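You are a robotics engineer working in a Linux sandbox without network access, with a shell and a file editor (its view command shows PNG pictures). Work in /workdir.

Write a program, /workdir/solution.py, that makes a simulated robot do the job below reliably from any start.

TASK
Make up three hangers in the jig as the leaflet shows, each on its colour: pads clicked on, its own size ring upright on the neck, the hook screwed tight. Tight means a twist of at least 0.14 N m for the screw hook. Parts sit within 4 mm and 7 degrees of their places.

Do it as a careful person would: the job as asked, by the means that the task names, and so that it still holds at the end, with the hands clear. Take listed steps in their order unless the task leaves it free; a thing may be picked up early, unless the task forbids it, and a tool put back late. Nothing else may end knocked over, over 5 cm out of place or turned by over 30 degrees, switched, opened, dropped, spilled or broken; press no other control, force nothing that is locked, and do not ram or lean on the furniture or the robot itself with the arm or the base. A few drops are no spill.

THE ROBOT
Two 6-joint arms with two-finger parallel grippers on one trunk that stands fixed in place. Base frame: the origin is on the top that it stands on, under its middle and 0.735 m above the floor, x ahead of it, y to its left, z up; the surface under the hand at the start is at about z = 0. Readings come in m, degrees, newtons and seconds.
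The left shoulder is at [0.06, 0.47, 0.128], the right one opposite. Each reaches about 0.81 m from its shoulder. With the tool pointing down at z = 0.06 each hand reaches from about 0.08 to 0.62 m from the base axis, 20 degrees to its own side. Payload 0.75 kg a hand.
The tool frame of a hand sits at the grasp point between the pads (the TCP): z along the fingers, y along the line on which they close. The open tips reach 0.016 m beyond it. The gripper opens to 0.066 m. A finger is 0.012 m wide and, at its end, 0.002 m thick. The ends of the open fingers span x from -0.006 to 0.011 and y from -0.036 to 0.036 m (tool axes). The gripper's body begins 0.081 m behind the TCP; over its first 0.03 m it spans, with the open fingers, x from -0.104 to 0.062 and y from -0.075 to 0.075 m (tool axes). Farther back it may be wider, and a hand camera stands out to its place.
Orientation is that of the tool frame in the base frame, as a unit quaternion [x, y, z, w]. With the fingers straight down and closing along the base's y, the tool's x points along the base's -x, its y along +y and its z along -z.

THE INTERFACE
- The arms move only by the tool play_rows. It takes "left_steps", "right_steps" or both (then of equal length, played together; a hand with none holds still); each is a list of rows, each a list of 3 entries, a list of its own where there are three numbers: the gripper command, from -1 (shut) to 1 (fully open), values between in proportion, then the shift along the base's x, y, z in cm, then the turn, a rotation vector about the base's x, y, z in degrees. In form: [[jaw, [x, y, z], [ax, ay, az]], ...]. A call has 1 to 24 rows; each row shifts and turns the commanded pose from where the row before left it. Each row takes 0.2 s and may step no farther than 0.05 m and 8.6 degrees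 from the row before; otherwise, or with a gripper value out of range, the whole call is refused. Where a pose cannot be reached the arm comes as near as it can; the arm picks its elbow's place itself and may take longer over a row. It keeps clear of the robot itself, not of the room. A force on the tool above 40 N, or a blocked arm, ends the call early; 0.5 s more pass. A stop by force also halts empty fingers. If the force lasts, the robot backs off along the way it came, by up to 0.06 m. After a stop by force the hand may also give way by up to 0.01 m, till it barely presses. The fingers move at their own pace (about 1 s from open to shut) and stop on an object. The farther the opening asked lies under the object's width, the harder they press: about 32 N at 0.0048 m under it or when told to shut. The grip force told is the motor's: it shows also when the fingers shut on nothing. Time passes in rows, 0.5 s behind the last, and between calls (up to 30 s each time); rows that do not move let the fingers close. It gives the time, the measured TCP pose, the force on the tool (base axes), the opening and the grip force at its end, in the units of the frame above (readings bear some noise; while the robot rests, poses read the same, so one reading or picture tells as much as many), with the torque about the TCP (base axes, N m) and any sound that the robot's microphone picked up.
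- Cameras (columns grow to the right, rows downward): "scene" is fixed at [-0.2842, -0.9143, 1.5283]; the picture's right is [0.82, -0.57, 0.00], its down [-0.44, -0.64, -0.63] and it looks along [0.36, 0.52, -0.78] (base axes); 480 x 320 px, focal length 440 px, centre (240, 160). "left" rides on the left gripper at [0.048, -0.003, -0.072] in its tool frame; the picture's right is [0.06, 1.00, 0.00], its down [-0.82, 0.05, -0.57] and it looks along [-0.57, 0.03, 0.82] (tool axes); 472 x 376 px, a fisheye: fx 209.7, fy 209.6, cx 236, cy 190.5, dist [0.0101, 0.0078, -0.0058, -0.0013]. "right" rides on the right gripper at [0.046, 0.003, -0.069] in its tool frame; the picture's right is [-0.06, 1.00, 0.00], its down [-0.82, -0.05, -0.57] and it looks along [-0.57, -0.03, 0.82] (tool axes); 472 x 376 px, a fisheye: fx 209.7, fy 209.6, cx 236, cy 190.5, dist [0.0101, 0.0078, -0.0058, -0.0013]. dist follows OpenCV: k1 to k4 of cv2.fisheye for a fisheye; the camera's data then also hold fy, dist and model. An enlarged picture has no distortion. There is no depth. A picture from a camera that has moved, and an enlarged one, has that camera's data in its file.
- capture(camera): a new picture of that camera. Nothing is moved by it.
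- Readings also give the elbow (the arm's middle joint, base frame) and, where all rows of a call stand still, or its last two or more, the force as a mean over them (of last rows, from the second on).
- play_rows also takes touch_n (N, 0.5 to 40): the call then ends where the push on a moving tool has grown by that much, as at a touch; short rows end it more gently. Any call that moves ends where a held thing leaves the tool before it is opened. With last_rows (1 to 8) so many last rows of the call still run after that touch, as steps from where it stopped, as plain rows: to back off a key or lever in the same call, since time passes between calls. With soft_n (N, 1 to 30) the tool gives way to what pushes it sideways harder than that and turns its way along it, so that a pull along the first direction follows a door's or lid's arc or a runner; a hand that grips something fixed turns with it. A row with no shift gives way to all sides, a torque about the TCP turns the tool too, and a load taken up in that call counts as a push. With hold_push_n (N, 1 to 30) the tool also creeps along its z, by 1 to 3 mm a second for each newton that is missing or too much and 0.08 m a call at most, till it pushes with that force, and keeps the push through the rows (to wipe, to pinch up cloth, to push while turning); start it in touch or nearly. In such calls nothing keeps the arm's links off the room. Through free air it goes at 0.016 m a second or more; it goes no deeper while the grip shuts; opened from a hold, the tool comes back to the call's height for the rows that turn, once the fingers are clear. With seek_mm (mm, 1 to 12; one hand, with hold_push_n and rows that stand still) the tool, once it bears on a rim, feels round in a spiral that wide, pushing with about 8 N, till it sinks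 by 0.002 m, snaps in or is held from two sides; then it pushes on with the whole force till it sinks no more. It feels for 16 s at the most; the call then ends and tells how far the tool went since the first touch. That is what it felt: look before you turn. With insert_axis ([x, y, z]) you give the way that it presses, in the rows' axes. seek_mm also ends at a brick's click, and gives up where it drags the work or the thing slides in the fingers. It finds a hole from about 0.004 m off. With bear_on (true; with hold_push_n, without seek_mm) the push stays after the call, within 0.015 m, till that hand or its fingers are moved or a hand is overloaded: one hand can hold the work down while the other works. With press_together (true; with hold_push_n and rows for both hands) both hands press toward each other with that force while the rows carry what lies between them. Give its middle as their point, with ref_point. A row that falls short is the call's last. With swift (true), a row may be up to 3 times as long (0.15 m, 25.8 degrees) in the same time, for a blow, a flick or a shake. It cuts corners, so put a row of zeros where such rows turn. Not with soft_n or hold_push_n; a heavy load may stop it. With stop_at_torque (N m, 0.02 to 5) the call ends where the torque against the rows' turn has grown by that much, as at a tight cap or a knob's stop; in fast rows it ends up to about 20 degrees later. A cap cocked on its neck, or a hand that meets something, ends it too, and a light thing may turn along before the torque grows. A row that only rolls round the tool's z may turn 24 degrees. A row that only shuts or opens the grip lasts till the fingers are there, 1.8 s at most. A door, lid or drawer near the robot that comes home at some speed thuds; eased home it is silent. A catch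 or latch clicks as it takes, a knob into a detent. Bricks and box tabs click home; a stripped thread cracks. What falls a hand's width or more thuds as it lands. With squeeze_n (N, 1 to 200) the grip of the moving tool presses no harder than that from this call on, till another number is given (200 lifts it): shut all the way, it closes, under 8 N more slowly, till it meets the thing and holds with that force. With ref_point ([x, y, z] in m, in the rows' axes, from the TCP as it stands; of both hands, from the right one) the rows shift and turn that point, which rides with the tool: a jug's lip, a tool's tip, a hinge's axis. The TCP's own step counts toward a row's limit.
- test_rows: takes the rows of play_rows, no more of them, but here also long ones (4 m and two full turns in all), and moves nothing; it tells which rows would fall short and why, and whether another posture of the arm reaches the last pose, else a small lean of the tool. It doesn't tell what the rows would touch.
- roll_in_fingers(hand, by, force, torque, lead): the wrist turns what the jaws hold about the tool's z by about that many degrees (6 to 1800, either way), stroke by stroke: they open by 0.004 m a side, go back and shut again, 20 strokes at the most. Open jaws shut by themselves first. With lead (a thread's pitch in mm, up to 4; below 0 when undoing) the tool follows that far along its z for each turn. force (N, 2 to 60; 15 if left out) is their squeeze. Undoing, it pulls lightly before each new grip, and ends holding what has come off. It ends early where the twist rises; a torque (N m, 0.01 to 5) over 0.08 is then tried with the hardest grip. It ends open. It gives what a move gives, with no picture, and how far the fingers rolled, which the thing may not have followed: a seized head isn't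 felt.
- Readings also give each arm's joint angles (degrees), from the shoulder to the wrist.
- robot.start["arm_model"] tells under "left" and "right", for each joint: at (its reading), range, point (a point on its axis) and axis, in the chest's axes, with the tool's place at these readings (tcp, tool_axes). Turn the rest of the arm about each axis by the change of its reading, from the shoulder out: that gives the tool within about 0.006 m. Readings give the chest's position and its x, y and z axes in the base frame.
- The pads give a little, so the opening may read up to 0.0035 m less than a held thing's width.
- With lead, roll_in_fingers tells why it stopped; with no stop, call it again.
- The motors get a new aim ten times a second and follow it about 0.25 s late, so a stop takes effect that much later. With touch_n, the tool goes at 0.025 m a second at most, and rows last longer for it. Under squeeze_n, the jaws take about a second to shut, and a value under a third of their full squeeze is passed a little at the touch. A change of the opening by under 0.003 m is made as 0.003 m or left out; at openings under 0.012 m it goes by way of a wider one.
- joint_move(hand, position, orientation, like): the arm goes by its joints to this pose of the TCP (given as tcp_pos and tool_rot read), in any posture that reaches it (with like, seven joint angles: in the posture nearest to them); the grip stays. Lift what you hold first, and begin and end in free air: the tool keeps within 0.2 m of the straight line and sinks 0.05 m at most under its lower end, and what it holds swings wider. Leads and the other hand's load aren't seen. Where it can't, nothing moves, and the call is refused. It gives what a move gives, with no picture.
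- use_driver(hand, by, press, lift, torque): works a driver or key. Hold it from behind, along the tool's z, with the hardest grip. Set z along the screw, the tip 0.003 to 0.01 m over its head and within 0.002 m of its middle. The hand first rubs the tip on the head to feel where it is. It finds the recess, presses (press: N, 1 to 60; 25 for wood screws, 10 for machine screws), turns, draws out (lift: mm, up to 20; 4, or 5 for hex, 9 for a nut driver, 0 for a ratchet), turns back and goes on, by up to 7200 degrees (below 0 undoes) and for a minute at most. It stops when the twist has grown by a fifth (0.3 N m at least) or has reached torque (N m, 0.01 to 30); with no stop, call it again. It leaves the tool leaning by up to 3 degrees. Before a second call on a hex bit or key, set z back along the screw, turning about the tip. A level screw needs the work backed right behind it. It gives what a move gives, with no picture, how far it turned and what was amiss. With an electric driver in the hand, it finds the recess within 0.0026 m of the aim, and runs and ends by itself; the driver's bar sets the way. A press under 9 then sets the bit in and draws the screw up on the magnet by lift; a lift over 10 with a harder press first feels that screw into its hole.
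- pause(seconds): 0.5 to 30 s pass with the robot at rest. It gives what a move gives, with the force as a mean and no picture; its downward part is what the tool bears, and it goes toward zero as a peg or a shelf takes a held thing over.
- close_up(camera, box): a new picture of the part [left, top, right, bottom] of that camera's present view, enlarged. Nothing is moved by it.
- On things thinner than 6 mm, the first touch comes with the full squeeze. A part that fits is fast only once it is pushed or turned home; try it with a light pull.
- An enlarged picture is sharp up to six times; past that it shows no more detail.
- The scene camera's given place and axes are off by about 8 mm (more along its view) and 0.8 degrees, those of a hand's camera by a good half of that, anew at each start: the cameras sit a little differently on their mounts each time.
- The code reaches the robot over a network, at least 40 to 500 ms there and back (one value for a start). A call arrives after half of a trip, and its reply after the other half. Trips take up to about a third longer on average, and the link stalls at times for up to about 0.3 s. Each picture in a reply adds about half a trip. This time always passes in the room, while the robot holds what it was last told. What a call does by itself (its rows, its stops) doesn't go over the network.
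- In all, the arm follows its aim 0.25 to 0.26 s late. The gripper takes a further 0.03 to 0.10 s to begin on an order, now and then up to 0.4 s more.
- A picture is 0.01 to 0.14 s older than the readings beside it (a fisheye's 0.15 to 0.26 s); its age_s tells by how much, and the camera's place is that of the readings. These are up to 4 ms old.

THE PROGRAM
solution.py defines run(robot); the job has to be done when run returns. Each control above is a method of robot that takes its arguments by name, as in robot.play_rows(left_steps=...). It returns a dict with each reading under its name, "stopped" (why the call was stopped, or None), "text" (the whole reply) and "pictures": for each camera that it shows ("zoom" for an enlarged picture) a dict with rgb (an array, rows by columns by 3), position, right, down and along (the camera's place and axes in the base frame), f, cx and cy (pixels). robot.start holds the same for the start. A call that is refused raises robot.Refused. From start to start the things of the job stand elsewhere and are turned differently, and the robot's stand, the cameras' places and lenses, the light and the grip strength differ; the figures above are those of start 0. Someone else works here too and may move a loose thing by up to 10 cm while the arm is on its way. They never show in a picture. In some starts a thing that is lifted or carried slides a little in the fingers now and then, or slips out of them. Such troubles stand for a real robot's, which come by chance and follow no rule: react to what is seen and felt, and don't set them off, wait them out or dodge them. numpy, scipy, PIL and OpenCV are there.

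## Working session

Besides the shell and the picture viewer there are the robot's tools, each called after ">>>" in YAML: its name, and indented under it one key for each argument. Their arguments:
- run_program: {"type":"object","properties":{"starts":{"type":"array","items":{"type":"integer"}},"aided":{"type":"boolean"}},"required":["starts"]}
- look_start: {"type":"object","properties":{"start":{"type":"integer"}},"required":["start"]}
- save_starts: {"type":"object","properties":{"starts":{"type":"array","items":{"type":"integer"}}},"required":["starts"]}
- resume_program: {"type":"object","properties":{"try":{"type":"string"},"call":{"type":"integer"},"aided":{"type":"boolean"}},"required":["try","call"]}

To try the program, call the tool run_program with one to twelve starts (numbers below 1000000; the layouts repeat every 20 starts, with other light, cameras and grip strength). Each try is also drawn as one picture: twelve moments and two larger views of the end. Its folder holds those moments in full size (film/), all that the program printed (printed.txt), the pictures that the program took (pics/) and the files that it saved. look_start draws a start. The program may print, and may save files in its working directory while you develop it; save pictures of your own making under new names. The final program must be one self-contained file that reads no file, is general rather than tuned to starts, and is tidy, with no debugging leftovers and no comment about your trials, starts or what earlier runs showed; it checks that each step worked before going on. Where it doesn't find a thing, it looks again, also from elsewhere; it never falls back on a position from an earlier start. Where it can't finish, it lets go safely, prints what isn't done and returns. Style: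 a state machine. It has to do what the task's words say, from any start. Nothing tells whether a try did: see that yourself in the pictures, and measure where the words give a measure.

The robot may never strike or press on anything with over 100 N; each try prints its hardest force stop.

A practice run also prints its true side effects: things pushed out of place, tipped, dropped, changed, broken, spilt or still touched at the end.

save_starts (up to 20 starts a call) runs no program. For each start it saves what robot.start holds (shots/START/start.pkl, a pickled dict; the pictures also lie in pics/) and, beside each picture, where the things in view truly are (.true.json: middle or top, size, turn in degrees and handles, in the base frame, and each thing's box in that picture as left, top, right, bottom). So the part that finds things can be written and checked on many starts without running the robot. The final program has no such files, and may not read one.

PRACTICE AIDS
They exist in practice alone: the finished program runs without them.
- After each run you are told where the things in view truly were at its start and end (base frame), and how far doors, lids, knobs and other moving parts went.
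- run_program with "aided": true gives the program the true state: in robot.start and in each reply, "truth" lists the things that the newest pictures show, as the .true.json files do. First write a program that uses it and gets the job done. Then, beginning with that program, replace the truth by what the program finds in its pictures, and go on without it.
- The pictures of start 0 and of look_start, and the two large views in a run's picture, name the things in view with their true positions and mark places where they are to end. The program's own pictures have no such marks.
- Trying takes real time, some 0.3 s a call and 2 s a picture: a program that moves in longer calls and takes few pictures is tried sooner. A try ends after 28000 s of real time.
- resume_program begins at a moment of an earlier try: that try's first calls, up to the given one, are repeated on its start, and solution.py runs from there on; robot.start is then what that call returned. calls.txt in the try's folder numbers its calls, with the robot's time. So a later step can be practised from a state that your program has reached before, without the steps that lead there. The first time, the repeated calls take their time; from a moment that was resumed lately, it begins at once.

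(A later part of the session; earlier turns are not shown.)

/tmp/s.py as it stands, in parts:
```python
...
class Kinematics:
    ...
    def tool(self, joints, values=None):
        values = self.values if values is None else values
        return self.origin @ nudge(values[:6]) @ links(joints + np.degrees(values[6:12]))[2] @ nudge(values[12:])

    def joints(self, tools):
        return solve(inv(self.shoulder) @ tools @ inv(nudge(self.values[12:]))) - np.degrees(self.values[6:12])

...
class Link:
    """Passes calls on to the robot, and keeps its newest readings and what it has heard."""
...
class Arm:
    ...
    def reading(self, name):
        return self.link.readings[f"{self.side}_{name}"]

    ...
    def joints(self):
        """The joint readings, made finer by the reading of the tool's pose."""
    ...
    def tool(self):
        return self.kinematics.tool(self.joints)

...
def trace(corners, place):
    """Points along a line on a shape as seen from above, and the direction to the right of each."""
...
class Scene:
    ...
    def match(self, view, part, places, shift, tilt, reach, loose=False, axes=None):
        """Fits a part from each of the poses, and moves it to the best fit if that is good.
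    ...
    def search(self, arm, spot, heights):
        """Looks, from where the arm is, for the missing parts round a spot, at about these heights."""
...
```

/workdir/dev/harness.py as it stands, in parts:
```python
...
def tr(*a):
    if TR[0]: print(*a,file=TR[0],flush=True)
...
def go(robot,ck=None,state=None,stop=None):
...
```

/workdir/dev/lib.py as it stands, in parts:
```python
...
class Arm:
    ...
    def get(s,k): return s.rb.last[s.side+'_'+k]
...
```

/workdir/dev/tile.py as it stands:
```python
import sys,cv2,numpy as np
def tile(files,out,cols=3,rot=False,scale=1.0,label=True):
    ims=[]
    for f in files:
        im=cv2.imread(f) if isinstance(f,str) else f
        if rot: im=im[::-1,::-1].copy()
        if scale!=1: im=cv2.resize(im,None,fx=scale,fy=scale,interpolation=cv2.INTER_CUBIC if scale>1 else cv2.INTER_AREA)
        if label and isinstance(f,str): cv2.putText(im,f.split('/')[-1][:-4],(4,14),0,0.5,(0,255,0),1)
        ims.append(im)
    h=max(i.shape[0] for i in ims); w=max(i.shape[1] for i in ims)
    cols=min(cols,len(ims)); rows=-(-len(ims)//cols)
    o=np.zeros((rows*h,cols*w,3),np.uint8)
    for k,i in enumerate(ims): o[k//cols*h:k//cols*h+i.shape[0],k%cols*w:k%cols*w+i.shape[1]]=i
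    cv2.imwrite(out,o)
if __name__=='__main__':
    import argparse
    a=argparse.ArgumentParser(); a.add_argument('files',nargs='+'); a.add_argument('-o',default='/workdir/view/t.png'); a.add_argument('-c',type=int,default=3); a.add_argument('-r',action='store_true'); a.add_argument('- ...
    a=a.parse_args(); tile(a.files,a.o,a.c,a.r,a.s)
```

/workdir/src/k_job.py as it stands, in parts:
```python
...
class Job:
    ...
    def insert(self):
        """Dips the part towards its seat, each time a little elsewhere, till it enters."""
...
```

```bash
cd /workdir; ls runs/033_start22 runs/033_start22/film; n=$(grep -n -m1 TROUBLE runs/033_start22/trace.txt | cut -d: -f1); sed -n "$((n-45)),$((n+75))p" runs/033_start22/trace.txt | cut -c1-150
```

```text
runs/033_start22:
calls.txt
ck
film
film.png
log.pkl
m
pics
printed.txt
solution.py
src
trace.txt
v

runs/033_start22/film:
00_0s.png
01_21s.png
02_55s.png
03_98s.png
04_126s.png
05_162s.png
06_208s.png
07_258s.png
08_321s.png
09_443s.png
10_550s.png
11_675s.png
    shift [-78.6 111.6  54.8] [-3.4, 7.9, 17.0]
256 t344 check
    v62 follow True [-79.4   0.1  31. ] lean 0.0
    v63 pad ok 0.91/124 at [-79.1 113.3  59.3] tilt 0 moved 1.6/1
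258 t344 press
    shift [-78.9 113.9  71.9] [-0.2, -0.7, 3.4]
    shift [-78.  112.8  70.4] [-1.2, 0.1, 15.0]
    ! 264 heard: snap
    shift [-77.7 113.2  69.1] [-3.7, 5.7, 24.4]
266 t356 check
    v64 follow True [-79.4  -0.3  31. ] lean 0.1
    v65 pad ok 0.97/94 at [-79.1 112.9  58. ] tilt 0 moved 0.9/0
268 t356 choose
  > a pad of the blue hanger right cost 1.6 final from [ -61. -387.   21.] lean 20 cpu 0
268 t356 approach
    v66 pad ok 1.00/80 at [ -61.8 -385.3   21.1] tilt 0 moved 1.3/0
273 t364 grasp
    v67 pad ok 0.95/63 at [ -60.6 -383.1   55.7] tilt 0 moved 0.4/0
279 t372 carry
280 t376 insert
    v68 pad ok 1.00/62 at [  80.9 -112.1   85.9] tilt 0 moved 0.1/0
    v69 follow True [80.6 -0.3 31. ] lean 0.1
    peck [3.  2.6 8.8] [2.7, 2.2, 14.4] 0.033
    peck [1.  1.7 3.4] [-0.8, -2.4, 7.4] 0.0328
    shift [  82.  -112.8   54.5] [1.0, -1.8, 14.6]
291 t387 check
    v70 follow True [80.5 -0.3 31. ] lean 0.1
    v71 pad ok 0.76/80 at [  83.  -110.5   60.7] tilt 3 moved 4.9/5
293 t387 press
    shift [  83.8 -112.4   79.2] [1.1, -0.1, 12.4]
    shift [  87.  -112.2   79.5] [1.0, -0.5, 14.8]
    shift [  87.8 -112.    79.5] [-0.1, -1.2, 18.9]
    shift [  89.  -111.7   79.2] [-3.1, -4.2, 21.6]
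    shift [  90.9 -110.7   79. ] [-1.1, -3.3, 26.2]
    shift [  92.3 -109.8   78.9] [-2.3, -4.3, 29.4]
    shift [  93.2 -108.6   78.4] [-4.3, -6.0, 30.2]
    shift [  94.8 -107.3   78.3] [-5.9, -8.0, 31.0]
    shift [  96.4 -104.9   77.4] [-4.0, -6.1, 31.0]
    shift [  97.  -103.7   77.3] [-5.2, -7.3, 36.3]
    shift [ 105.7 -105.5   68.1] [5.9, 1.6, 29.0]
    shift [ 108.5 -106.    67.1] [6.0, 0.8, 31.4]
    shift [ 112.6 -107.1   62.1] [7.0, 1.6, 31.1]
    shift [ 114.9 -107.4   61. ] [5.6, -1.0, 37.7]
    ! 311 stopped in row 2 (right hand): the force on the tool passed its limit at 42 N (the readings are from after the stop); th
    shift [ 115.  -107.6   60.5] [-1.9, -2.6, -0.3]
  TROUBLE the pad did not click
press: the pad did not click
313 t414 recover
314 t416 choose
314 t416 check
    v72 follow True [80.8 -0.4 31.1] lean 3.0
    v73 pad NO 0.39/111 at [  83.5 -110.1   59.2] tilt 6 moved 2.7/2
    v74 follow True [80.2 -0.4 31. ] lean 0.0
    v75 pad NO 0.45/96 at [  83.5 -110.7   61.6] tilt 5 moved 1.5/4
    v76 follow True [80.2  0.  31. ] lean 0.0
    v77 pad NO 0.54/98 at [  83.5 -110.5   61.9] tilt 8 moved 2.4/7
    v78 follow True [80.3 -0.3 31. ] lean 7.0
    v79 pad NO 0.44/111 at [  84.7 -109.3   59.9] tilt 7 moved 1.8/5
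    v80 follow True [80.1 -0.5 31. ] lean 0.0
    v81 pad NO 0.55/103 at [  83.3 -111.2   63.5] tilt 2 moved 3.0/5
  TROUBLE the a pad of the blue hanger is not where it was put
check: the a pad of the blue hanger is not where it was put
335 t446 recover
336 t448 survey
    v82 follow True [80.1  0.  31. ] lean 0.0
    v83 pad NO 0.53/110 at [  83.2 -110.9   61.9] tilt 8 moved 3.7/8
    v84 pad ok 0.94/85 at [ -71.4 -199.3   20.8] tilt 0 moved 22.4/9
    v85 pad ok 0.95/85 at [ -71.4 -199.3   20.9] tilt 0 moved 22.6/10
    v86 pad NO 0.16/97 at [ 176.6 -136.3   18. ] tilt 20 moved 4.7/18
    v87 pad NO 0.13/98 at [ 171.  -113.2   20.4] tilt 11 moved 2.2/9
    v88 pad NO 0.07/182 at [177.3  92.9  17.3] tilt 151 moved 23.1/179
    v89 pad NO 0.31/95 at [177.6 122.6  28.2] tilt 6 moved 6.5/8
    v90 pad NO 0.30/103 at [178.9  85.5  25. ] tilt 5 moved 5.2/4
    v91 pad ok 0.93/94 at [ -71.5 -198.8   20.7] tilt 1 moved 21.7/17
    v92 pad NO 0.29/94 at [ 178.8 -154.6   26.7] tilt 13 moved 1.3/9
    v93 pad ok 0.86/102 at [ -71.3 -198.7   20.7] tilt 0 moved 21.6/17
    v94 pad NO 0.21/92 at [ 176.5 -156.1   22.3] tilt 6 moved 4.9/2
    v95 pad NO 0.33/96 at [181.3 -63.5  26.8] tilt 4 moved 7.2/5
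    v96 pad ok 0.86/74 at [-154.1 -375.6   20.8] tilt 0 moved 22.0/9
    v97 pad NO 0.32/105 at [ -68.7 -205.1   51.4] tilt 11 moved 12.1/14
    v98 pad ok 0.87/71 at [-154.1 -375.9   20.8] tilt 0 moved 22.1/9
    v99 pad ok 0.97/68 at [ -71.3 -199.3   20.8] tilt 0 moved 20.5/7
    v100 pad ok 0.87/76 at [ -70.5 -199.3   20.7] tilt 0 moved 21.4/13
    v101 pad ok 0.91/77 at [ -70.5 -199.2   20.8] tilt 0 moved 21.3/17
    v102 pad NO 0.35/96 at [174.6 139.7  25. ] tilt 8 moved 5.6/10
    v103 pad NO 0.32/105 at [171.  163.7  30.9] tilt 8 moved 10.6/5
    v104 pad NO 0.32/104 at [173.7 141.2  26.1] tilt 8 moved 5.8/10
    v105 pad NO 0.38/79 at [-175.7  350.2   17.1] tilt 94 moved 28.8/94
    v106 pad NO 0.37/81 at [-175.2  352.6   18. ] tilt 94 moved 28.6/94
    v107 pad NO 0.27/102 at [-187.1  349.2   64.7] tilt 34 moved 12.6/8
    v108 pad NO 0.15/97 at [-183.8  332.9   15.3] tilt 21 moved 8.9/21
    v109 pad NO 0.24/112 at [-187.   338.3   64. ] tilt 32 moved 14.4/7
    v110 pad NO 0.26/112 at [-175.4  373.6   49.8] tilt 35 moved 3.6/22
    v111 pad NO 0.22/113 at [-174.1  382.2   60. ] tilt 45 moved 13.5/14
    v112 pad NO 0.04/109 at [-177.2  367.2   16.5] tilt 27 moved 3.2/14
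    v113 pad NO 0.26/90 at [-176.4  406.3   63.5] tilt 11 moved 12.5/16
    v114 pad ok 0.74/39 at [ -71.6 -199.5   20.7] tilt 0 moved 25.1/20
    v115 pad ok 0.82/49 at [ -71.5 -199.6   20.7] tilt 0 moved 25.1/21
    v116 pad NO 0.34/80 at [158.2 -65.3  23. ] tilt 14 moved 5.3/16
    v117 pad NO 0.10/112 at [ 160.5 -114.1   20.8] tilt 0 moved 7.7/8
    v118 pad NO 0.09/113 at [161.3 -86.4  20.7] tilt 0 moved 3.8/3
    v119 pad NO 0.30/87 at [23.1 76.1 51.8] tilt 94 moved 21.4/113
    v120 pad NO 0.21/111 at [177.8  21.6  16.7] tilt 28 moved 8.9/2
    v121 pad NO 0.46/126 at [177.7 -19.9  19.9] tilt 130 moved 30.8/158
    v122 pad NO 0.40/68 at [23.3 74.5 47.3] tilt 92 moved 22.4/92
    v123 pad NO 0.34/73 at [24.5 74.7 47.9] tilt 88 moved 21.1/88
    v124 pad NO 0.27/112 at [178.3  16.3  16.8] tilt 27 moved 9.7/1
    v125 pad NO 0.32/98 at [174.   70.9  25.3] tilt 22 moved 10.6/8
    v126 pad NO 0.31/206 at [152.5  49.3  53.2] tilt 73 moved 48.0/45
    v127 pad NO 0.36/69 at [23.5 74.4 46.5] tilt 92 moved 21.6/92
    v128 pad NO 0.09/117 at [168.6 -53.6  20.5] tilt 14 moved 1.4/8
    v129 pad NO 0.45/65 at [ 22.8 -69.2  50.5] tilt 93 moved 24.0/93
    v130 pad NO 0.26/109 at [177.6   7.4  16.8] tilt 27 moved 8.9/1
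    v131 pad NO 0.31/108 at [177.3 -14.7  16.8] tilt 28 moved 7.7/1
    v132 pad NO 0.49/75 at [ 22.8 -69.9  52.2] tilt 93 moved 25.7/93
    v133 pad NO 0.23/206 at [ 181.6 -110.7   20.6] tilt 154 moved 23.2/178
    v134 pad NO 0.11/111 at [ 163.6 -121.9   20.7] tilt 0 moved 4.3/6
    v135 pad NO 0.20/200 at [ 182.  -143.2   25.7] tilt 142 moved 24.7/180
    v136 pad NO 0.41/66 at [ 23.1 -67.6  54.8] tilt 93 moved 27.3/93
    v137 pad NO 0.43/61 at [ 22.9 -69.8  51.7] tilt 92 moved 24.5/93
    v138 pad NO 0.21/206 at [ 181.  -107.9   21.4] tilt 155 moved 22.6/179
```

```bash
cd /workdir; bash dev/vs.sh 033_start22 3 0.8 68 69 70 71 73 77; cat dev/vs.sh; grep -n -i "pad" runs/033_start22/printed.txt | head
```

```text
#!/bin/bash
# vs.sh RUN_START cols scale n n n...
d=$(ls -d /workdir/runs/$1); c=$2; s=$3; shift 3; f=""
for n in "$@"; do f="$f $(ls $d/v/$(printf %03d $n)_*)"; done
python3 /workdir/dev/tile.py $f -c $c -s $s
```

View /workdir/view/t.png

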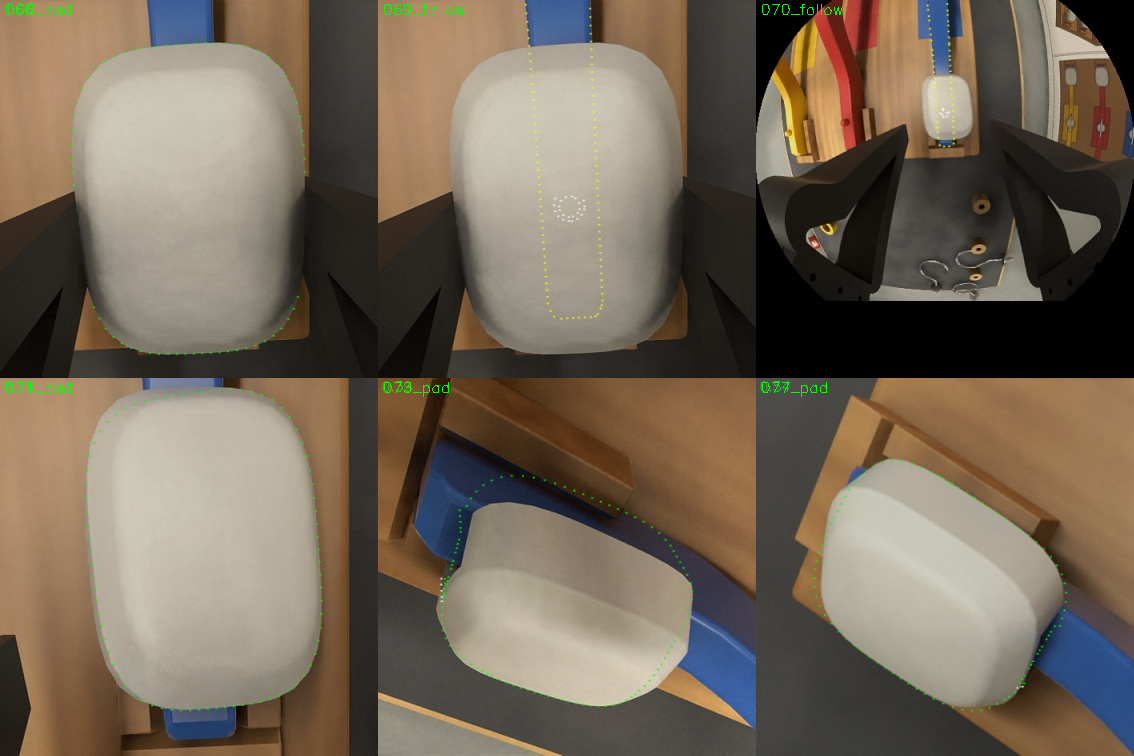

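```bash
cd /workdir; cat > dev/st.py <<'E'
import re,sys,glob
kind=sys.argv[1]
for f in sorted(sum([glob.glob(f'/workdir/runs/{p}_*/trace.txt') for p in sys.argv[2:]],[])):
    L=open(f).read().splitlines(); cur=None
    for i,l in enumerate(L):
        if l.startswith('  > '): cur=l
        if re.match(r'\d+ t\d+ insert',l) and cur and re.match(r'  > (a )?'+kind,cur):
            pk=[];j=i+1;tb=''
            while j<len(L) and not re.match(r'\d+ t\d+ ',L[j]):
                m=re.match(r'\s+peck \[(.*?)\] \[.*, (.*)\]',L[j])
                if m: pk.append('(%s|%s)'%(','.join(m[1].split()),m[2]))
                if 'TROUBLE' in L[j]: tb=' T:'+L[j][10:40]
                j+=1
            chk=''
            for k in range(j,min(j+5,len(L))):
                m=re.match(r'\s+v\d+ '+kind+r' (\w+ [\d.]+)/\d+ at \[(.*)\] tilt (\d+) moved (.*)',L[k])
                if m: chk='%s z%s t%s m%s'%(m[1],m[2].split()[2],m[3],m[4]); break
            print(f.split('/')[3][2:].replace('_start','_'),L[i].split()[0],re.search(r'(left|right)',cur)[1][0],len(pk),' '.join(pk[:2]+pk[2:][-1:]),chk,tb)
E
python3 dev/st.py pad 033
```

```text
3_21 157 l 2 (3.8,-1.4,8.5|14.8) (1.1,-0.8,1.2|8.6) ok 0.95 z59.3 t0 m1.7/0 
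3_21 211 l 1 (0.4,-0.8,1.6|7.0) ok 0.94 z59.5 t0 m1.6/0 
3_21 262 l 1 (0.7,-0.4,1.6|4.7) ok 0.96 z59.3 t0 m1.6/0 
3_21 294 r 5 (3.5,1.5,8.7|13.7) (2.3,2.,6.9|14.8) (1.5,1.1,0.9|4.9) ok 0.98 z59.4 t1 m1.5/1 
3_21 341 r 3 (2.8,3.2,8.7|14.4) (0.7,2.3,6.6|13.1) (0.9,0.3,1.5|3.0) ok 0.99 z59. t0 m2.0/2 
3_21 387 r 4 (0.4,3.4,5.6|15.4) (1.8,2.4,7.4|13.8) (0.5,1.4,-0.1|2.9) ok 0.99 z59. t1 m1.2/1 
3_22 185 l 1 (0.3,-0.4,1.5|6.0) ok 0.95 z59. t0 m1.3/1 
3_22 216 l 1 (0.6,-0.3,1.3|6.5) ok 1.00 z59.4 t1 m1.7/1 
3_22 248 l 1 (0.7,0.,1.4|5.8) ok 0.91 z59.3 t0 m1.6/1 
3_22 280 r 2 (3.,2.6,8.8|14.4) (1.,1.7,3.4|7.4) ok 0.76 z60.7 t3 m4.9/5 
3_22 500 r 0  ok 0.70 z40.9 t1 m0.3/1  T:something is in the way of the
3_22 521 r 0  ok 0.90 z41.8 t0 m0.1/0  T:something is in the way of the
3_22 542 r 0    T:something is in the way of the
3_23 174 l 1 (1.,-0.3,1.2|7.8) ok 0.95 z59.3 t1 m1.4/1 
3_23 225 l 1 (0.8,-0.9,1.4|6.3) ok 0.96 z59.4 t0 m1.5/1 
3_23 260 r 1 (-0.1,0.5,1.5|5.0) ok 0.94 z59.6 t1 m1.7/1 
3_23 295 r 1 (1.4,1.6,7.5|15.4) ok 0.97 z50.5 t1 m0.2/1  T:something is in the way of the
3_23 319 r 1 (0.4,-0.,1.4|6.6) ok 0.98 z59.3 t0 m1.5/1 
3_23 352 r 2 (3.6,1.5,7.9|14.7) (1.1,0.2,0.8|2.9) ok 0.98 z59.1 t1 m1.2/1 
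3_23 402 r 1 (0.2,1.6,1.6|6.5) ok 0.96 z59.4 t0 m1.4/1 
3_24 164 l 2 (3.8,-2.5,8.5|16.3) (0.8,-1.1,1.4|2.8) ok 0.99 z58.9 t0 m1.1/1 
3_24 217 l 1 (0.6,-0.8,1.4|7.5) ok 0.98 z59.3 t0 m1.5/1 
3_24 266 l 1 (-0.1,-1.,1.6|5.6) ok 0.98 z59.2 t0 m1.5/1 
3_24 299 r 1 (0.4,-0.1,1.1|6.7) ok 1.00 z59. t0 m1.3/0 
3_24 333 r 1 (0.1,0.1,1.5|7.4) ok 1.00 z58.1 t1 m1.2/1 
3_24 367 r 1 (0.3,0.2,1.4|5.8) ok 0.93 z59.3 t0 m1.5/0 
3_25 187 l 1 (0.4,-0.2,1.2|7.5) ok 0.98 z59.1 t0 m1.2/1 
3_25 237 l 1 (-0.4,-0.8,1.5|5.3) ok 0.95 z59.1 t0 m1.2/0 
3_25 287 l 1 (0.2,-0.5,1.3|5.9) ok 0.94 z57.8 t1 m0.4/1 
3_25 308 r 1 (0.7,0.4,1.2|3.9) ok 0.94 z59.2 t1 m1.2/1 
3_25 341 r 1 (0.6,0.2,1.4|4.2) ok 1.00 z58.8 t1 m0.9/1 
3_25 373 r 1 (-0.1,0.2,1.1|2.3) ok 0.95 z58.6 t1 m0.8/2 
3_28 180 l 4 (3.2,-1.6,8.6|15.7) (4.2,-0.6,8.3|16.5) (1.3,-1.5,1.1|5.4) ok 0.97 z59.5 t0 m1.9/0 
3_28 221 l 2 (3.1,-0.6,8.5|16.7) (0.5,-0.,1.1|2.4) ok 0.93 z59.7 t1 m1.7/1 
3_28 275 l 2 (2.8,-3.,7.5|17.6) (1.3,-0.5,1.2|3.2) ok 0.95 z59.5 t0 m1.6/0 
3_28 310 r 4 (1.2,2.1,7.|8.9) (2.6,1.2,8.6|11.9) (-0.,0.7,1.1|5.3) ok 0.93 z59.4 t0 m1.4/0 
3_28 352 r 1 (0.6,0.4,1.5|3.5) ok 0.91 z59.7 t0 m2.0/0 
3_28 400 r 1 (1.1,0.4,1.3|9.2) ok 0.96 z59.3 t0 m1.4/1 
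3_30 305 l 2 (3.,-1.2,8.3|18.1) (0.6,-1.1,1.|6.5) ok 0.99 z59.1 t0 m1.6/1 
3_30 340 l 2 (2.3,-1.9,8.1|18.5) (0.9,-0.4,1.3|3.8) ok 0.96 z59.2 t0 m1.7/0 
3_30 375 l 1 (0.6,-0.2,1.6|8.3) ok 0.93 z58.9 t1 m1.1/1 
3_30 408 r 5 (0.9,2.2,6.8|9.6) (1.5,2.1,7.1|13.6) (0.5,-0.2,1.2|5.3) ok 0.93 z59.3 t0 m1.4/1 
3_30 467 r 1 (0.5,0.1,1.5|5.2) ok 0.93 z59.6 t1 m1.7/1 
3_30 515 r 1 (0.3,0.,1.5|6.2) ok 0.94 z59.1 t1 m1.2/1 
3_35 158 l 1 (0.9,0.7,1.5|8.4) ok 0.92 z59.7 t0 m2.4/0 
3_35 208 l 1 (0.3,-0.4,2.|5.1) ok 0.99 z59.3 t0 m1.6/0 
3_35 242 r 0  ok 0.88 z46.6 t1 m0.2/0  T:something is in the way of the
3_35 265 r 1 (-0.4,0.5,1.7|2.8) ok 0.94 z59.4 t0 m1.4/0 
3_35 300 r 1 (0.9,-0.3,1.2|7.3) ok 0.98 z58.9 t1 m1.3/1 
3_35 332 r 5 (1.,1.4,7.3|13.2) (0.9,1.3,7.2|15.0) (0.2,-1.,1.6|3.8) ok 0.97 z59.3 t0 m1.3/1 
3_35 377 r 1 (0.3,1.2,1.6|6.9) ok 0.94 z59.1 t1 m1.2/1 
```

```bash
cd /workdir; cat dev/lib.py | head -40; sed -n 278,294p runs/033_start22/calls.txt | cut -c1-120; cat dev/truth.py | head -20; ls runs/033_start22/ck | sed -n 20,45p | tr '\n' ' '
```

```text
"""Development helpers: logging robot wrapper and simple motion."""
import pickle, os, math, time
import numpy as np
from scipy.spatial.transform import Rotation as Rot
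DOWN=np.array([[-1.,0,0],[0,1,0],[0,0,-1]])
def Rz(d): return Rot.from_euler('z',d,degrees=True).as_matrix()
def Ry(d): return Rot.from_euler('y',d,degrees=True).as_matrix()
def Rx(d): return Rot.from_euler('x',d,degrees=True).as_matrix()
def rv(R): return Rot.from_matrix(R).as_rotvec(degrees=True)
def ex(v): return Rot.from_rotvec(v,degrees=True).as_matrix()
def tool(yaw=0,pitch=0,roll=0):
    """pitch>0 leans the fingers away from the camera side (forward at yaw 0)."""
    return Rz(yaw)@Ry(-pitch)@Rx(roll)@DOWN
class Log:
    def __init__(s,robot):
        s.robot=robot; s.start=robot.start; s.Refused=robot.Refused; s.n=0; s.last=dict(robot.start)
        s.f=open('log.pkl','wb'); s.tag=''
        pickle.dump(('start',{},robot.start,'',time.time()),s.f)
    def __getattr__(s,name):
        def call(**kw):
            r=getattr(s.robot,name)(**kw); s.n+=1
            if 'time' in r: s.last=r
            pickle.dump((name,kw,r,s.tag,time.time()),s.f); s.f.flush()
            return r
        return call
def readlog(run):
    import glob
    p=glob.glob(f'/workdir/runs/{run:03d}_*/log.pkl')[0] if isinstance(run,int) else f'/workdir/runs/{run[0]:03d}_start{run[1]}/log.pkl' if isinstance(run,tuple) else run
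    out=[]
    with open(p,'rb') as f:
        while True:
            try: out.append(pickle.load(f))
            except (EOFError,pickle.UnpicklingError): break
    return out
class Arm:
    def __init__(s,rb,side):
        s.rb=rb; s.side=side; s.p,s.R=s.meas(); s.jaw=1.0
    def meas(s):
        r=s.rb.last
        return np.array(r[s.side+'_tcp_pos']),Rot.from_quat(r[s.side+'_tool_rot']).as_matrix()
278 371.7 s play_rows
279 371.8 s close_up
280 375.8 s play_rows
281 375.9 s capture
282 376.1 s close_up
283 377.5 s play_rows
284 379.1 s play_rows
285 380.4 s play_rows
286 381.4 s play_rows
287 382.8 s play_rows
288 383.9 s play_rows
289 384.8 s play_rows
290 386.0 s play_rows
291 387.4 s play_rows
292 387.6 s capture
293 387.8 s close_up
294 392.2 s play_rows
import json,pickle
def things(s):
    out={}
    for c in ['scene','left','right']:
        for t in json.load(open(f'/workdir/shots/{s}/pics/000_{c}.true.json'))['things']:
            out[(t['name'],tuple(t['centre']))]=t
    return sorted(out.values(),key=lambda t:t['name'].split()[-1]+t['name'])
if __name__=='__main__':
  for s in range(20):
    d=pickle.load(open(f'/workdir/shots/{s}/start.pkl','rb'))
    print('---',s,d['left_tcp_pos'],d['right_tcp_pos'],d['pictures']['scene']['position'],d['pictures']['scene']['f'])
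    th=things(s)
    for k in ['jig','hanger','ring','pad','hook']:
        print('  ',k,' | '.join(f"{t['name'][0]} {t['centre'][0]*1000:.0f},{t['centre'][1]*1000:.0f},{t['centre'][2]*1000:.0f} y{t['yaw']:.0f} t{t['tilt']}" for t in th if t['name'].endswith(k)))
    print('  other',[t for t in th if t['name'].split()[-1] not in ['jig','hanger','ring','pad','hook']])
0216_insert.gz 0224_check.gz 0226_press.gz 0234_check.gz 0236_choose.gz 0248_insert.gz 0256_check.gz 0258_press.gz 0266_check.gz 0268_choose.gz 0280_insert.gz 0291_check.gz 0293_press.gz 0313_recover.gz 0314_check.gz 0314_choose.gz 0335_recover.gz 0336_survey.gz 0488_choose.gz 0500_insert.gz 0503_recover.gz 0503_unload.gz 0506_put_down.gz 0511_choose.gz 0521_insert.gz 0524_recover.gz 
```

```bash
cd /workdir; cat >> dev/harness.py <<'E'
def spy(robot,test):
    """After each play_rows, traces the truth of the things that pass a test."""
    inner=Link.call
    def call(s,control,**kw):
        r=inner(s,control,**kw)
        if control=='play_rows':
            t=robot.capture(camera='scene').get('truth',[]); t=t['things'] if isinstance(t,dict) else t
            a=JOB[0].arm
            tr('      spy',s.robot.n,np.round(a.tool[:3,3]*1e3,1),'q6 %.0f'%a.joints[5],a.reading('ft_force'),a.reading('wrist_torque'),'w%.1f'%(a.width*1e3),' | '.join('%s %s y%s t%s'%(x['name'],np.round(np.array(x['centre'])*1e3,1),x.get('yaw'),x.get('tilt')) for x in t if test(x)))
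        return r
    Link.call=call
E
grep -n -A28 "screw$" runs/033_start35/trace.txt | sed -n 1,45p | cut -c1-150
cat > solution.py <<'E'
import sys; sys.path.insert(0,'/workdir/dev')
from harness import *
def run(robot):
    spy(robot,lambda x: x['name']=='blue hanger' or 'pad' in x['name'] and x['centre'][0]>.42 and -.12<x['centre'][1]<0.03)
    go(robot,ck=('033_start22',280),stop=lambda job,name:name=='press')
E
```

```text
342:540 t746 screw
343-    v126 follow True [80.6  0.  31.1] lean 2.8
344-    twist -52>136 False 0.0051
345-    twist -49>140 False 0.0048
346-    twist -46>142 False 0.0048
347-    twist -43>144 False 0.0048
348-    twist -41>146 False 0.0054
349-    twist -39>148 False 0.0051
350-    twist -38>150 False 0.0048
351-    twist -36>151 False 0.0051
352-    twist -34>153 False 0.0045
353-    twist -32>155 False 0.0045
354-    twist -30>157 False 0.0051
355-    ! 612 stopped in row 10 (right hand): the torque grew by the amount asked; the commanded pose is now the measured one
356-    ! 616 stopped in row 1 (right hand): the held thing left the tool; the commanded pose is now the measured one
357-    twist -28>151 True 0.006
358-621 t937 check
359-    v127 follow True [80.2  0.2 31. ] lean 0.1
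360-    v128 hook ok 0.51/318 at [ 78.    1.7 150.3] tilt 3 moved 7.4/11
361-  TROUBLE the hook of the blue hanger is off by 7.8 mm and 3 degrees
362-check: the hook of the blue hanger is off by 7.8 mm and 3 degrees
363-623 t937 recover
364-624 t939 choose
365-624 t939 check
366-    v129 follow True [79.3  0.7 31.1] lean 3.7
367-    v130 hook ok 0.55/321 at [ 77.8   1.7 150.8] tilt 3 moved 5.4/4
368-626 t939 straighten
369-  TROUBLE the hanger cannot be got at
370-straighten: the hanger cannot be got at
```

>>> resume_program:
  try: "033_start22"
  call: 280
  aided: true

```text
start 22: the program ran to its end; ended at 389 s after 22 calls; force stops 0; side effects: none; picture: runs/034_start22/film.png
truly, at the start (base frame, m): yellow hanger middle [0.37, 0.367, 0.055], turned 0.0 degrees; yellow size ring middle [0.267, -0.168, 0.019], turned -102.0 degrees; red hanger middle [0.364, 0.46, 0.055], turned -177.0 degrees; red size ring middle [0.194, -0.227, 0.013], turned 153.0 degrees; blue hanger middle [0.37, 0.305, 0.055], turned 0.0 degrees; blue size ring middle [0.363, -0.121, 0.019], turned 115.0 degrees; screw hook middle [0.496, -0.225, 0.018], turned -93.0 degrees; shoulder pad middle [0.308, -0.296, 0.022], turned 175.0 degrees; shoulder pad middle [0.522, 0.089, 0.022], turned -103.0 degrees; screw hook middle [0.421, -0.267, 0.018], turned -179.0 degrees; shoulder pad middle [0.196, -0.054, 0.019], turned -149.0 degrees; shoulder pad middle [0.299, -0.109, 0.022], turned 51.0 degrees; screw hook middle [0.478, -0.331, 0.012], turned -155.0 degrees; shoulder pad middle [0.216, -0.285, 0.022], turned 107.0 degrees; shoulder pad middle [0.196, -0.164, 0.017], turned 80.0 degrees; hanger jig middle [0.37, 0.09, 0.027], turned -90.0 degrees
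truly, at the end (base frame, m): yellow hanger middle [0.291, 0.089, 0.075], turned -90.0 degrees; yellow size ring middle [0.267, -0.168, 0.019], turned -102.0 degrees; red hanger middle [0.371, 0.089, 0.075], turned -90.0 degrees; red size ring middle [0.194, -0.227, 0.013], turned 154.0 degrees; blue hanger middle [0.451, 0.089, 0.075], turned 90.0 degrees; blue size ring middle [0.363, -0.121, 0.019], turned 115.0 degrees; screw hook middle [0.496, -0.225, 0.018], turned -93.0 degrees; shoulder pad middle [0.451, -0.021, 0.064], turned 90.0 degrees; shoulder pad middle [0.451, 0.203, 0.059], turned -90.0 degrees; screw hook middle [0.421, -0.267, 0.018], turned -179.0 degrees; shoulder pad middle [0.371, 0.203, 0.059], turned -90.0 degrees; shoulder pad middle [0.299, -0.109, 0.022], turned 51.0 degrees; screw hook middle [0.478, -0.331, 0.012], turned -155.0 degrees; shoulder pad middle [0.216, -0.285, 0.022], turned 107.0 degrees; shoulder pad middle [0.291, 0.203, 0.059], turned 90.0 degrees; hanger jig middle [0.37, 0.09, 0.027], turned -90.0 degrees
```

```bash
cd /workdir; cat runs/034_start22/trace.txt | cut -c1-260; ls runs/033_start35/ck | grep -i screw
```

```text
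280 t376 insert
    v1 pad ok 1.00/62 at [  80.9 -112.1   85.9] tilt 0 moved 0.1/0
    v2 follow True [80.6 -0.3 31. ] lean 0.1
      spy 283 [  81.9 -123.3   78.8] q6 130 [1.3, 0.8, 2.6] [-0.11, 0.06, 0.07] w33.0 blue hanger [451.  89.  75.] y90.0 t0 | shoulder pad [452. -23.  72.] y90.0 t1
      spy 284 [  83.7 -122.1   73.9] q6 130 [3.4, 2.7, 13.0] [-0.2, 0.23, 0.06] w33.0 blue hanger [451.  89.  75.] y90.0 t0 | shoulder pad [454. -22.  68.] y90.0 t1
    peck [2.9 2.5 8.9] [3.4, 2.7, 13.0] 0.033
      spy 285 [  81.5 -125.1   85.6] q6 131 [1.5, 0.7, -4.4] [0.12, -0.03, -0.08] w33.0 blue hanger [451.  89.  75.] y90.0 t0 | shoulder pad [451. -25.  79.] y90.0 t1
      spy 286 [  81.1 -123.7   78. ] q6 131 [-3.7, -4.4, -0.1] [0.07, -0.11, -0.06] w32.8 blue hanger [451.  89.  75.] y90.0 t0 | shoulder pad [451. -24.  75.] y90.0 t3
      spy 287 [  81.9 -122.1   68.5] q6 130 [2.1, 0.4, 11.3] [-0.12, 0.1, 0.13] w32.8 blue hanger [451.  89.  75.] y90.0 t1 | shoulder pad [452. -22.  65.] y90.0 t3
    peck [1.  2.3 3.4] [2.1, 0.4, 11.3] 0.0328
      spy 288 [  81.8 -121.6   68.2] q6 130 [0.7, -1.0, 12.8] [-0.11, 0.14, 0.16] w32.8 blue hanger [451.  89.  75.] y90.0 t0 | shoulder pad [451. -22.  65.] y90.0 t2
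    shift [  81.8 -112.6   54.5] [0.7, -1.0, 12.8]
      spy 289 [  82.  -120.8   70.3] q6 130 [-6.7, -6.4, -1.4] [0.11, -0.08, -0.05] w32.8 blue hanger [451.  89.  75.] y90.0 t0 | shoulder pad [452. -21.  68.] y90.0 t2
      spy 290 [  82.6 -120.8   71.2] q6 130 [-4.4, -4.2, 0.1] [0.1, -0.02, -0.05] w44.8 blue hanger [451.  89.  75.] y90.0 t0 | shoulder pad [451. -21.  64.] y90.0 t16
      spy 291 [  82.6 -132.9  101.7] q6 130 [0.3, -0.3, -3.4] [0.12, -0.05, -0.04] w44.8 blue hanger [451.  89.  75.] y90.0 t0 | shoulder pad [451. -21.  64.] y90.0 t16
291 t389 check
    v3 follow True [80.7 -0.7 31. ] lean 0.1
    v4 pad ok 0.59/80 at [  81.9 -111.6   60. ] tilt 3 moved 4.2/4
STOP 293
Not done: ring of the yellow hanger, hook of the yellow hanger, a pad of the yellow hanger, ring of the red hanger, hook of the red hanger, a pad of the red hanger, ring of the blue hanger, hook of the blue hanger, a pad of the blue hanger
END t389 calls 293 cpu 1 troubles 0
0540_screw.gz
```

```bash
cd /workdir; cat > solution.py <<'E'
import sys; sys.path.insert(0,'/workdir/dev')
from harness import *
def run(robot):
    spy(robot,lambda x: x['name'] in('blue hanger','hanger jig') or 'hook' in x['name'] and x['centre'][2]>.1)
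    go(robot,ck=('033_start35',540),stop=lambda job,name:name=='check')
E
```

```text
(no output)
```

>>> resume_program:
  try: "033_start35"
  call: 540
  aided: true

```text
start 35: the program ran to its end; ended at 948 s after 156 calls; force stops 0; side effects: none; picture: runs/035_start35/film.png
truly, at the start (base frame, m): yellow hanger middle [0.37, 0.267, 0.055], turned 0.0 degrees; yellow size ring middle [0.544, -0.257, 0.014], turned -134.0 degrees; red hanger middle [0.37, 0.329, 0.055], turned 0.0 degrees; red size ring middle [0.511, -0.064, 0.019], turned -35.0 degrees; blue hanger middle [0.316, 0.175, 0.055], turned -6.0 degrees; blue size ring middle [0.356, -0.457, 0.008], turned -109.0 degrees; screw hook middle [0.254, -0.324, 0.018], turned -75.0 degrees; shoulder pad middle [0.255, -0.22, 0.022], turned -90.0 degrees; shoulder pad middle [0.211, -0.104, 0.022], turned 104.0 degrees; screw hook middle [0.485, -0.293, 0.056], turned -55.0 degrees; shoulder pad middle [0.195, -0.282, 0.017], turned -123.0 degrees; shoulder pad middle [0.45, -0.374, 0.022], turned 89.0 degrees; screw hook middle [0.323, -0.21, 0.018], turned 146.0 degrees; shoulder pad middle [0.25, -0.417, 0.022], turned 76.0 degrees; shoulder pad middle [0.365, -0.366, 0.022], turned -15.0 degrees; hanger jig middle [0.37, -0.01, 0.027], turned -90.0 degrees
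truly, at the end (base frame, m): yellow hanger middle [0.289, -0.009, 0.075], turned -90.0 degrees; yellow size ring middle [0.29, -0.009, 0.111], turned -120.0 degrees; red hanger middle [0.369, -0.01, 0.075], turned 90.0 degrees; red size ring middle [0.369, -0.011, 0.111], turned -96.0 degrees; blue hanger middle [0.449, -0.01, 0.075], turned -90.0 degrees; blue size ring middle [0.449, -0.01, 0.111], turned 46.0 degrees; screw hook middle [0.251, -0.324, 0.018], turned -76.0 degrees; shoulder pad middle [0.289, 0.105, 0.059], turned 90.0 degrees; shoulder pad middle [0.45, 0.104, 0.059], turned 90.0 degrees; screw hook middle [0.449, -0.01, 0.15], turned -88.0 degrees; shoulder pad middle [0.368, -0.124, 0.059], turned -90.0 degrees; shoulder pad middle [0.288, -0.123, 0.059], turned 89.0 degrees; screw hook middle [0.32, -0.21, 0.018], turned 146.0 degrees; shoulder pad middle [0.448, -0.124, 0.059], turned -90.0 degrees; shoulder pad middle [0.37, 0.104, 0.059], turned -90.0 degrees; hanger jig middle [0.369, -0.011, 0.027], turned -90.0 degrees
```

```bash
cd /workdir; cat runs/035_start35/trace.txt | cut -c1-260 | sed 's/blue hanger/H/; s/screw hook/K/; s/hanger jig/J/; s/      spy//' | tail -42 | head -40
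```

```text
 586 [ 69.9  -2.2 194.1] q6 -37 [-0.7, 0.0, 3.2] [-0.12, 0.08, 0.01] w24.6 H [449. -11.  75.] y-90.0 t0 | K [449. -11. 152.] y85.0 t0 | J [369. -11.  27.] y-90.0 t0
 587 [ 70.8  -2.8 192.5] q6 -37 [1.5, 0.6, 2.8] [-0.06, 0.17, 0.05] w5.1 H [447. -11.  75.] y-90.0 t2 | K [445. -11. 153.] y85.0 t2 | J [369. -11.  27.] y-90.0 t0
 588 [ 69.2  -3.9 189.4] q6 151 [-4.6, -6.0, -1.5] [0.08, -0.09, 0.01] w4.8 H [447. -10.  75.] y-90.0 t3 | K [443. -10. 152.] y-97.0 t3 | J [369. -11.  27.] y-90.0 t0
    twist -37>151 False 0.0048
 589 [ 69.   -4.2 189.1] q6 151 [0.7, 0.0, 0.2] [-0.01, 0.05, 0.01] w25.5 H [449. -10.  75.] y-90.0 t0 | K [449. -10. 152.] y-97.0 t0 | J [369. -11.  27.] y-90.0 t0
 590 [ 69.4  -5.3 208.9] q6 151 [-1.7, -4.0, -2.8] [0.11, -0.12, 0.01] w25.5 H [449. -10.  75.] y-90.0 t0 | K [449. -10. 152.] y-97.0 t0 | J [369. -11.  27.] y-90.0 t0
 591 [ 68.5  -3.5 219. ] q6 -34 [-6.2, -7.0, -3.9] [0.1, -0.09, -0.03] w25.5 H [449. -10.  75.] y-90.0 t0 | K [449. -10. 152.] y-97.0 t0 | J [369. -11.  27.] y-90.0 t0
 592 [ 69.1  -2.6 191.1] q6 -35 [1.9, 2.4, 2.7] [-0.09, 0.15, 0.02] w25.5 H [449. -10.  75.] y-90.0 t0 | K [449. -10. 152.] y-97.0 t0 | J [369. -11.  27.] y-90.0 t0
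 593 [ 69.1  -2.6 190.6] q6 -35 [0.3, 0.2, 0.1] [-0.02, 0.09, 0.04] w5.1 H [447. -10.  75.] y-90.0 t3 | K [444. -10. 152.] y-97.0 t3 | J [369. -11.  27.] y-90.0 t0
 594 [ 68.7  -3.9 188.7] q6 153 [-3.5, -3.7, -1.7] [-0.06, -0.06, 0.06] w5.1 H [447. -11.  75.] y-90.0 t3 | K [442. -11. 152.] y83.0 t3 | J [369. -11.  27.] y-90.0 t0
    twist -35>153 False 0.0051
 595 [ 68.8  -3.8 188.6] q6 153 [0.7, 1.5, 0.1] [-0.05, 0.07, 0.0] w24.9 H [449. -11.  75.] y-90.0 t0 | K [449. -11. 151.] y83.0 t0 | J [369. -11.  27.] y-90.0 t0
 596 [ 68.5  -5.3 209.4] q6 153 [-5.0, -6.6, -3.2] [0.07, -0.15, 0.02] w24.9 H [449. -11.  75.] y-90.0 t0 | K [449. -11. 151.] y83.0 t0 | J [369. -11.  27.] y-90.0 t0
 597 [ 68.1  -1.5 216.6] q6 -33 [-3.6, -3.2, -1.8] [-0.07, -0.01, 0.0] w24.9 H [449. -11.  75.] y-90.0 t0 | K [449. -11. 151.] y83.0 t0 | J [369. -11.  27.] y-90.0 t0
 598 [ 68.8  -2.3 194.7] q6 -33 [7.5, 8.2, 2.9] [-0.12, 0.08, -0.02] w24.9 H [449. -11.  75.] y-90.0 t0 | K [449. -11. 151.] y83.0 t0 | J [369. -11.  27.] y-90.0 t0
 599 [ 68.8  -2.3 194.2] q6 -33 [7.0, 8.1, 1.6] [-0.1, 0.09, -0.02] w6.0 H [447. -11.  75.] y-90.0 t2 | K [444. -11. 152.] y83.0 t2 | J [369. -11.  27.] y-90.0 t0
 600 [ 68.   -4.3 192.3] q6 155 [1.8, 2.6, -1.1] [0.11, -0.02, 0.03] w5.1 H [447. -11.  77.] y-90.0 t3 | K [443. -11. 152.] y-101.0 t3 | J [369. -11.  27.] y-90.0 t0
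    twist -33>155 False 0.0051
 601 [ 68.   -4.3 192.4] q6 155 [0.6, -0.1, 0.4] [0.0, 0.04, 0.02] w24.9 H [449. -10.  75.] y-90.0 t0 | K [449. -10. 151.] y-101.0 t0 | J [369. -11.  27.] y-90.0 t0
 602 [ 67.6  -6.6 213.5] q6 155 [-5.0, -6.4, -3.6] [0.1, -0.07, -0.03] w24.9 H [449. -10.  75.] y-90.0 t0 | K [449. -10. 151.] y-101.0 t0 | J [369. -11.  27.] y-90.0 t0
 603 [ 68.1  -2.8 219.3] q6 -31 [-5.1, -5.2, -3.0] [0.0, -0.05, 0.0] w24.9 H [449. -10.  75.] y-90.0 t0 | K [449. -10. 151.] y-101.0 t0 | J [369. -11.  27.] y-90.0 t0
 604 [ 68.9  -2.6 191.3] q6 -31 [3.9, 4.0, 2.0] [-0.12, 0.08, -0.04] w24.9 H [449. -10.  75.] y-90.0 t0 | K [449. -10. 151.] y-101.0 t0 | J [369. -11.  27.] y-90.0 t0
 605 [ 69.1  -3.2 189.8] q6 -31 [2.8, 3.6, 2.5] [-0.08, 0.09, 0.02] w6.0 H [447. -10.  75.] y-90.0 t2 | K [444. -10. 151.] y-101.0 t2 | J [369. -11.  27.] y-90.0 t0
 606 [ 69.9  -4.7 190.1] q6 157 [-1.2, -1.9, -0.5] [-0.04, 0.08, 0.0] w5.4 H [447. -10.  75.] y-90.0 t2 | K [445. -10. 151.] y74.0 t2 | J [369. -11.  27.] y-90.0 t0
    twist -31>157 False 0.0054
 607 [ 70.   -4.6 190.4] q6 157 [-2.8, -3.5, -0.7] [0.06, -0.02, -0.01] w25.5 H [449. -10.  75.] y-90.0 t0 | K [449. -10. 150.] y74.0 t0 | J [369. -11.  27.] y-90.0 t0
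 608 [ 69.7  -5.3 210. ] q6 157 [-5.9, -6.1, -3.8] [0.12, -0.07, 0.01] w25.5 H [449. -10.  75.] y-90.0 t0 | K [449. -10. 150.] y74.0 t0 | J [369. -11.  27.] y-90.0 t0
 609 [ 69.4  -2.8 217. ] q6 -29 [-2.8, -3.1, -1.6] [-0.06, 0.1, -0.03] w25.5 H [449. -10.  75.] y-90.0 t0 | K [449. -10. 150.] y74.0 t0 | J [369. -11.  27.] y-90.0 t0
 610 [ 70.8  -1.9 195. ] q6 -29 [7.6, 6.7, 1.9] [-0.05, 0.14, 0.01] w25.5 H [449. -10.  75.] y-90.0 t0 | K [449. -10. 150.] y74.0 t0 | J [369. -11.  27.] y-90.0 t0
 611 [ 70.7  -2.1 195.1] q6 -29 [3.5, 3.9, -0.9] [0.16, -0.04, -0.01] w5.1 H [447. -10.  75.] y-90.0 t2 | K [445. -10. 151.] y74.0 t2 | J [369. -11.  27.] y-90.0 t0
    ! 612 stopped in row 10 (right hand): the torque grew by the amount asked; the commanded pose is now the measured one
 612 [ 69.8  -5.7 192.9] q6 141 [-0.1, -0.9, -0.3] [-0.1, -0.03, 0.18] w4.2 H [447. -10.  77.] y-90.0 t2 | K [444. -10. 152.] y-88.0 t2 | J [369. -11.  27.] y-90.0 t0
 613 [ 70.   -5.7 192.8] q6 144 [0.7, -0.5, 1.3] [-0.17, 0.05, 0.46] w4.5 H [447. -10.  77.] y-90.0 t2 | K [444. -10. 152.] y-88.0 t2 | J [369. -11.  27.] y-90.0 t0
 614 [ 69.9  -5.6 192.7] q6 140 [-0.5, -0.4, -2.0] [0.06, -0.09, 0.14] w3.9 H [447. -10.  77.] y-90.0 t2 | K [444. -10. 152.] y-88.0 t2 | J [369. -11.  27.] y-90.0 t0
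    twist -29>140 True 0.0039
 615 [ 69.8  -5.5 192.6] q6 140 [-0.3, 1.4, 0.8] [-0.08, 0.0, 0.04] w24.9 H [449. -10.  75.] y-90.0 t0 | K [449. -10. 150.] y-88.0 t0 | J [369. -11.  27.] y-90.0 t0
 616 [ 69.5  -5.7 213.5] q6 140 [-5.1, -7.9, -2.7] [0.15, -0.08, 0.02] w24.9 H [449. -10.  75.] y-90.0 t0 | K [449. -10. 150.] y-88.0 t0 | J [369. -11.  27.] y-90.0 t0
 618 [-24.7 -21.9 253.9] q6 116 [3.3, 8.0, 0.8] [0.14, 0.02, 0.07] w24.9 H [449. -10.  75.] y-90.0 t0 | K [449. -10. 150.] y-88.0 t0 | J [369. -11.  27.] y-90.0 t0
 619 [-24.1 -21.9 252.9] q6 116 [0.6, 2.4, 2.0] [-0.09, 0.14, -0.05] w66.0 H [449. -10.  75.] y-90.0 t0 | K [449. -10. 150.] y-88.0 t0 | J [369. -11.  27.] y-90.0 t0
STOP 619
```

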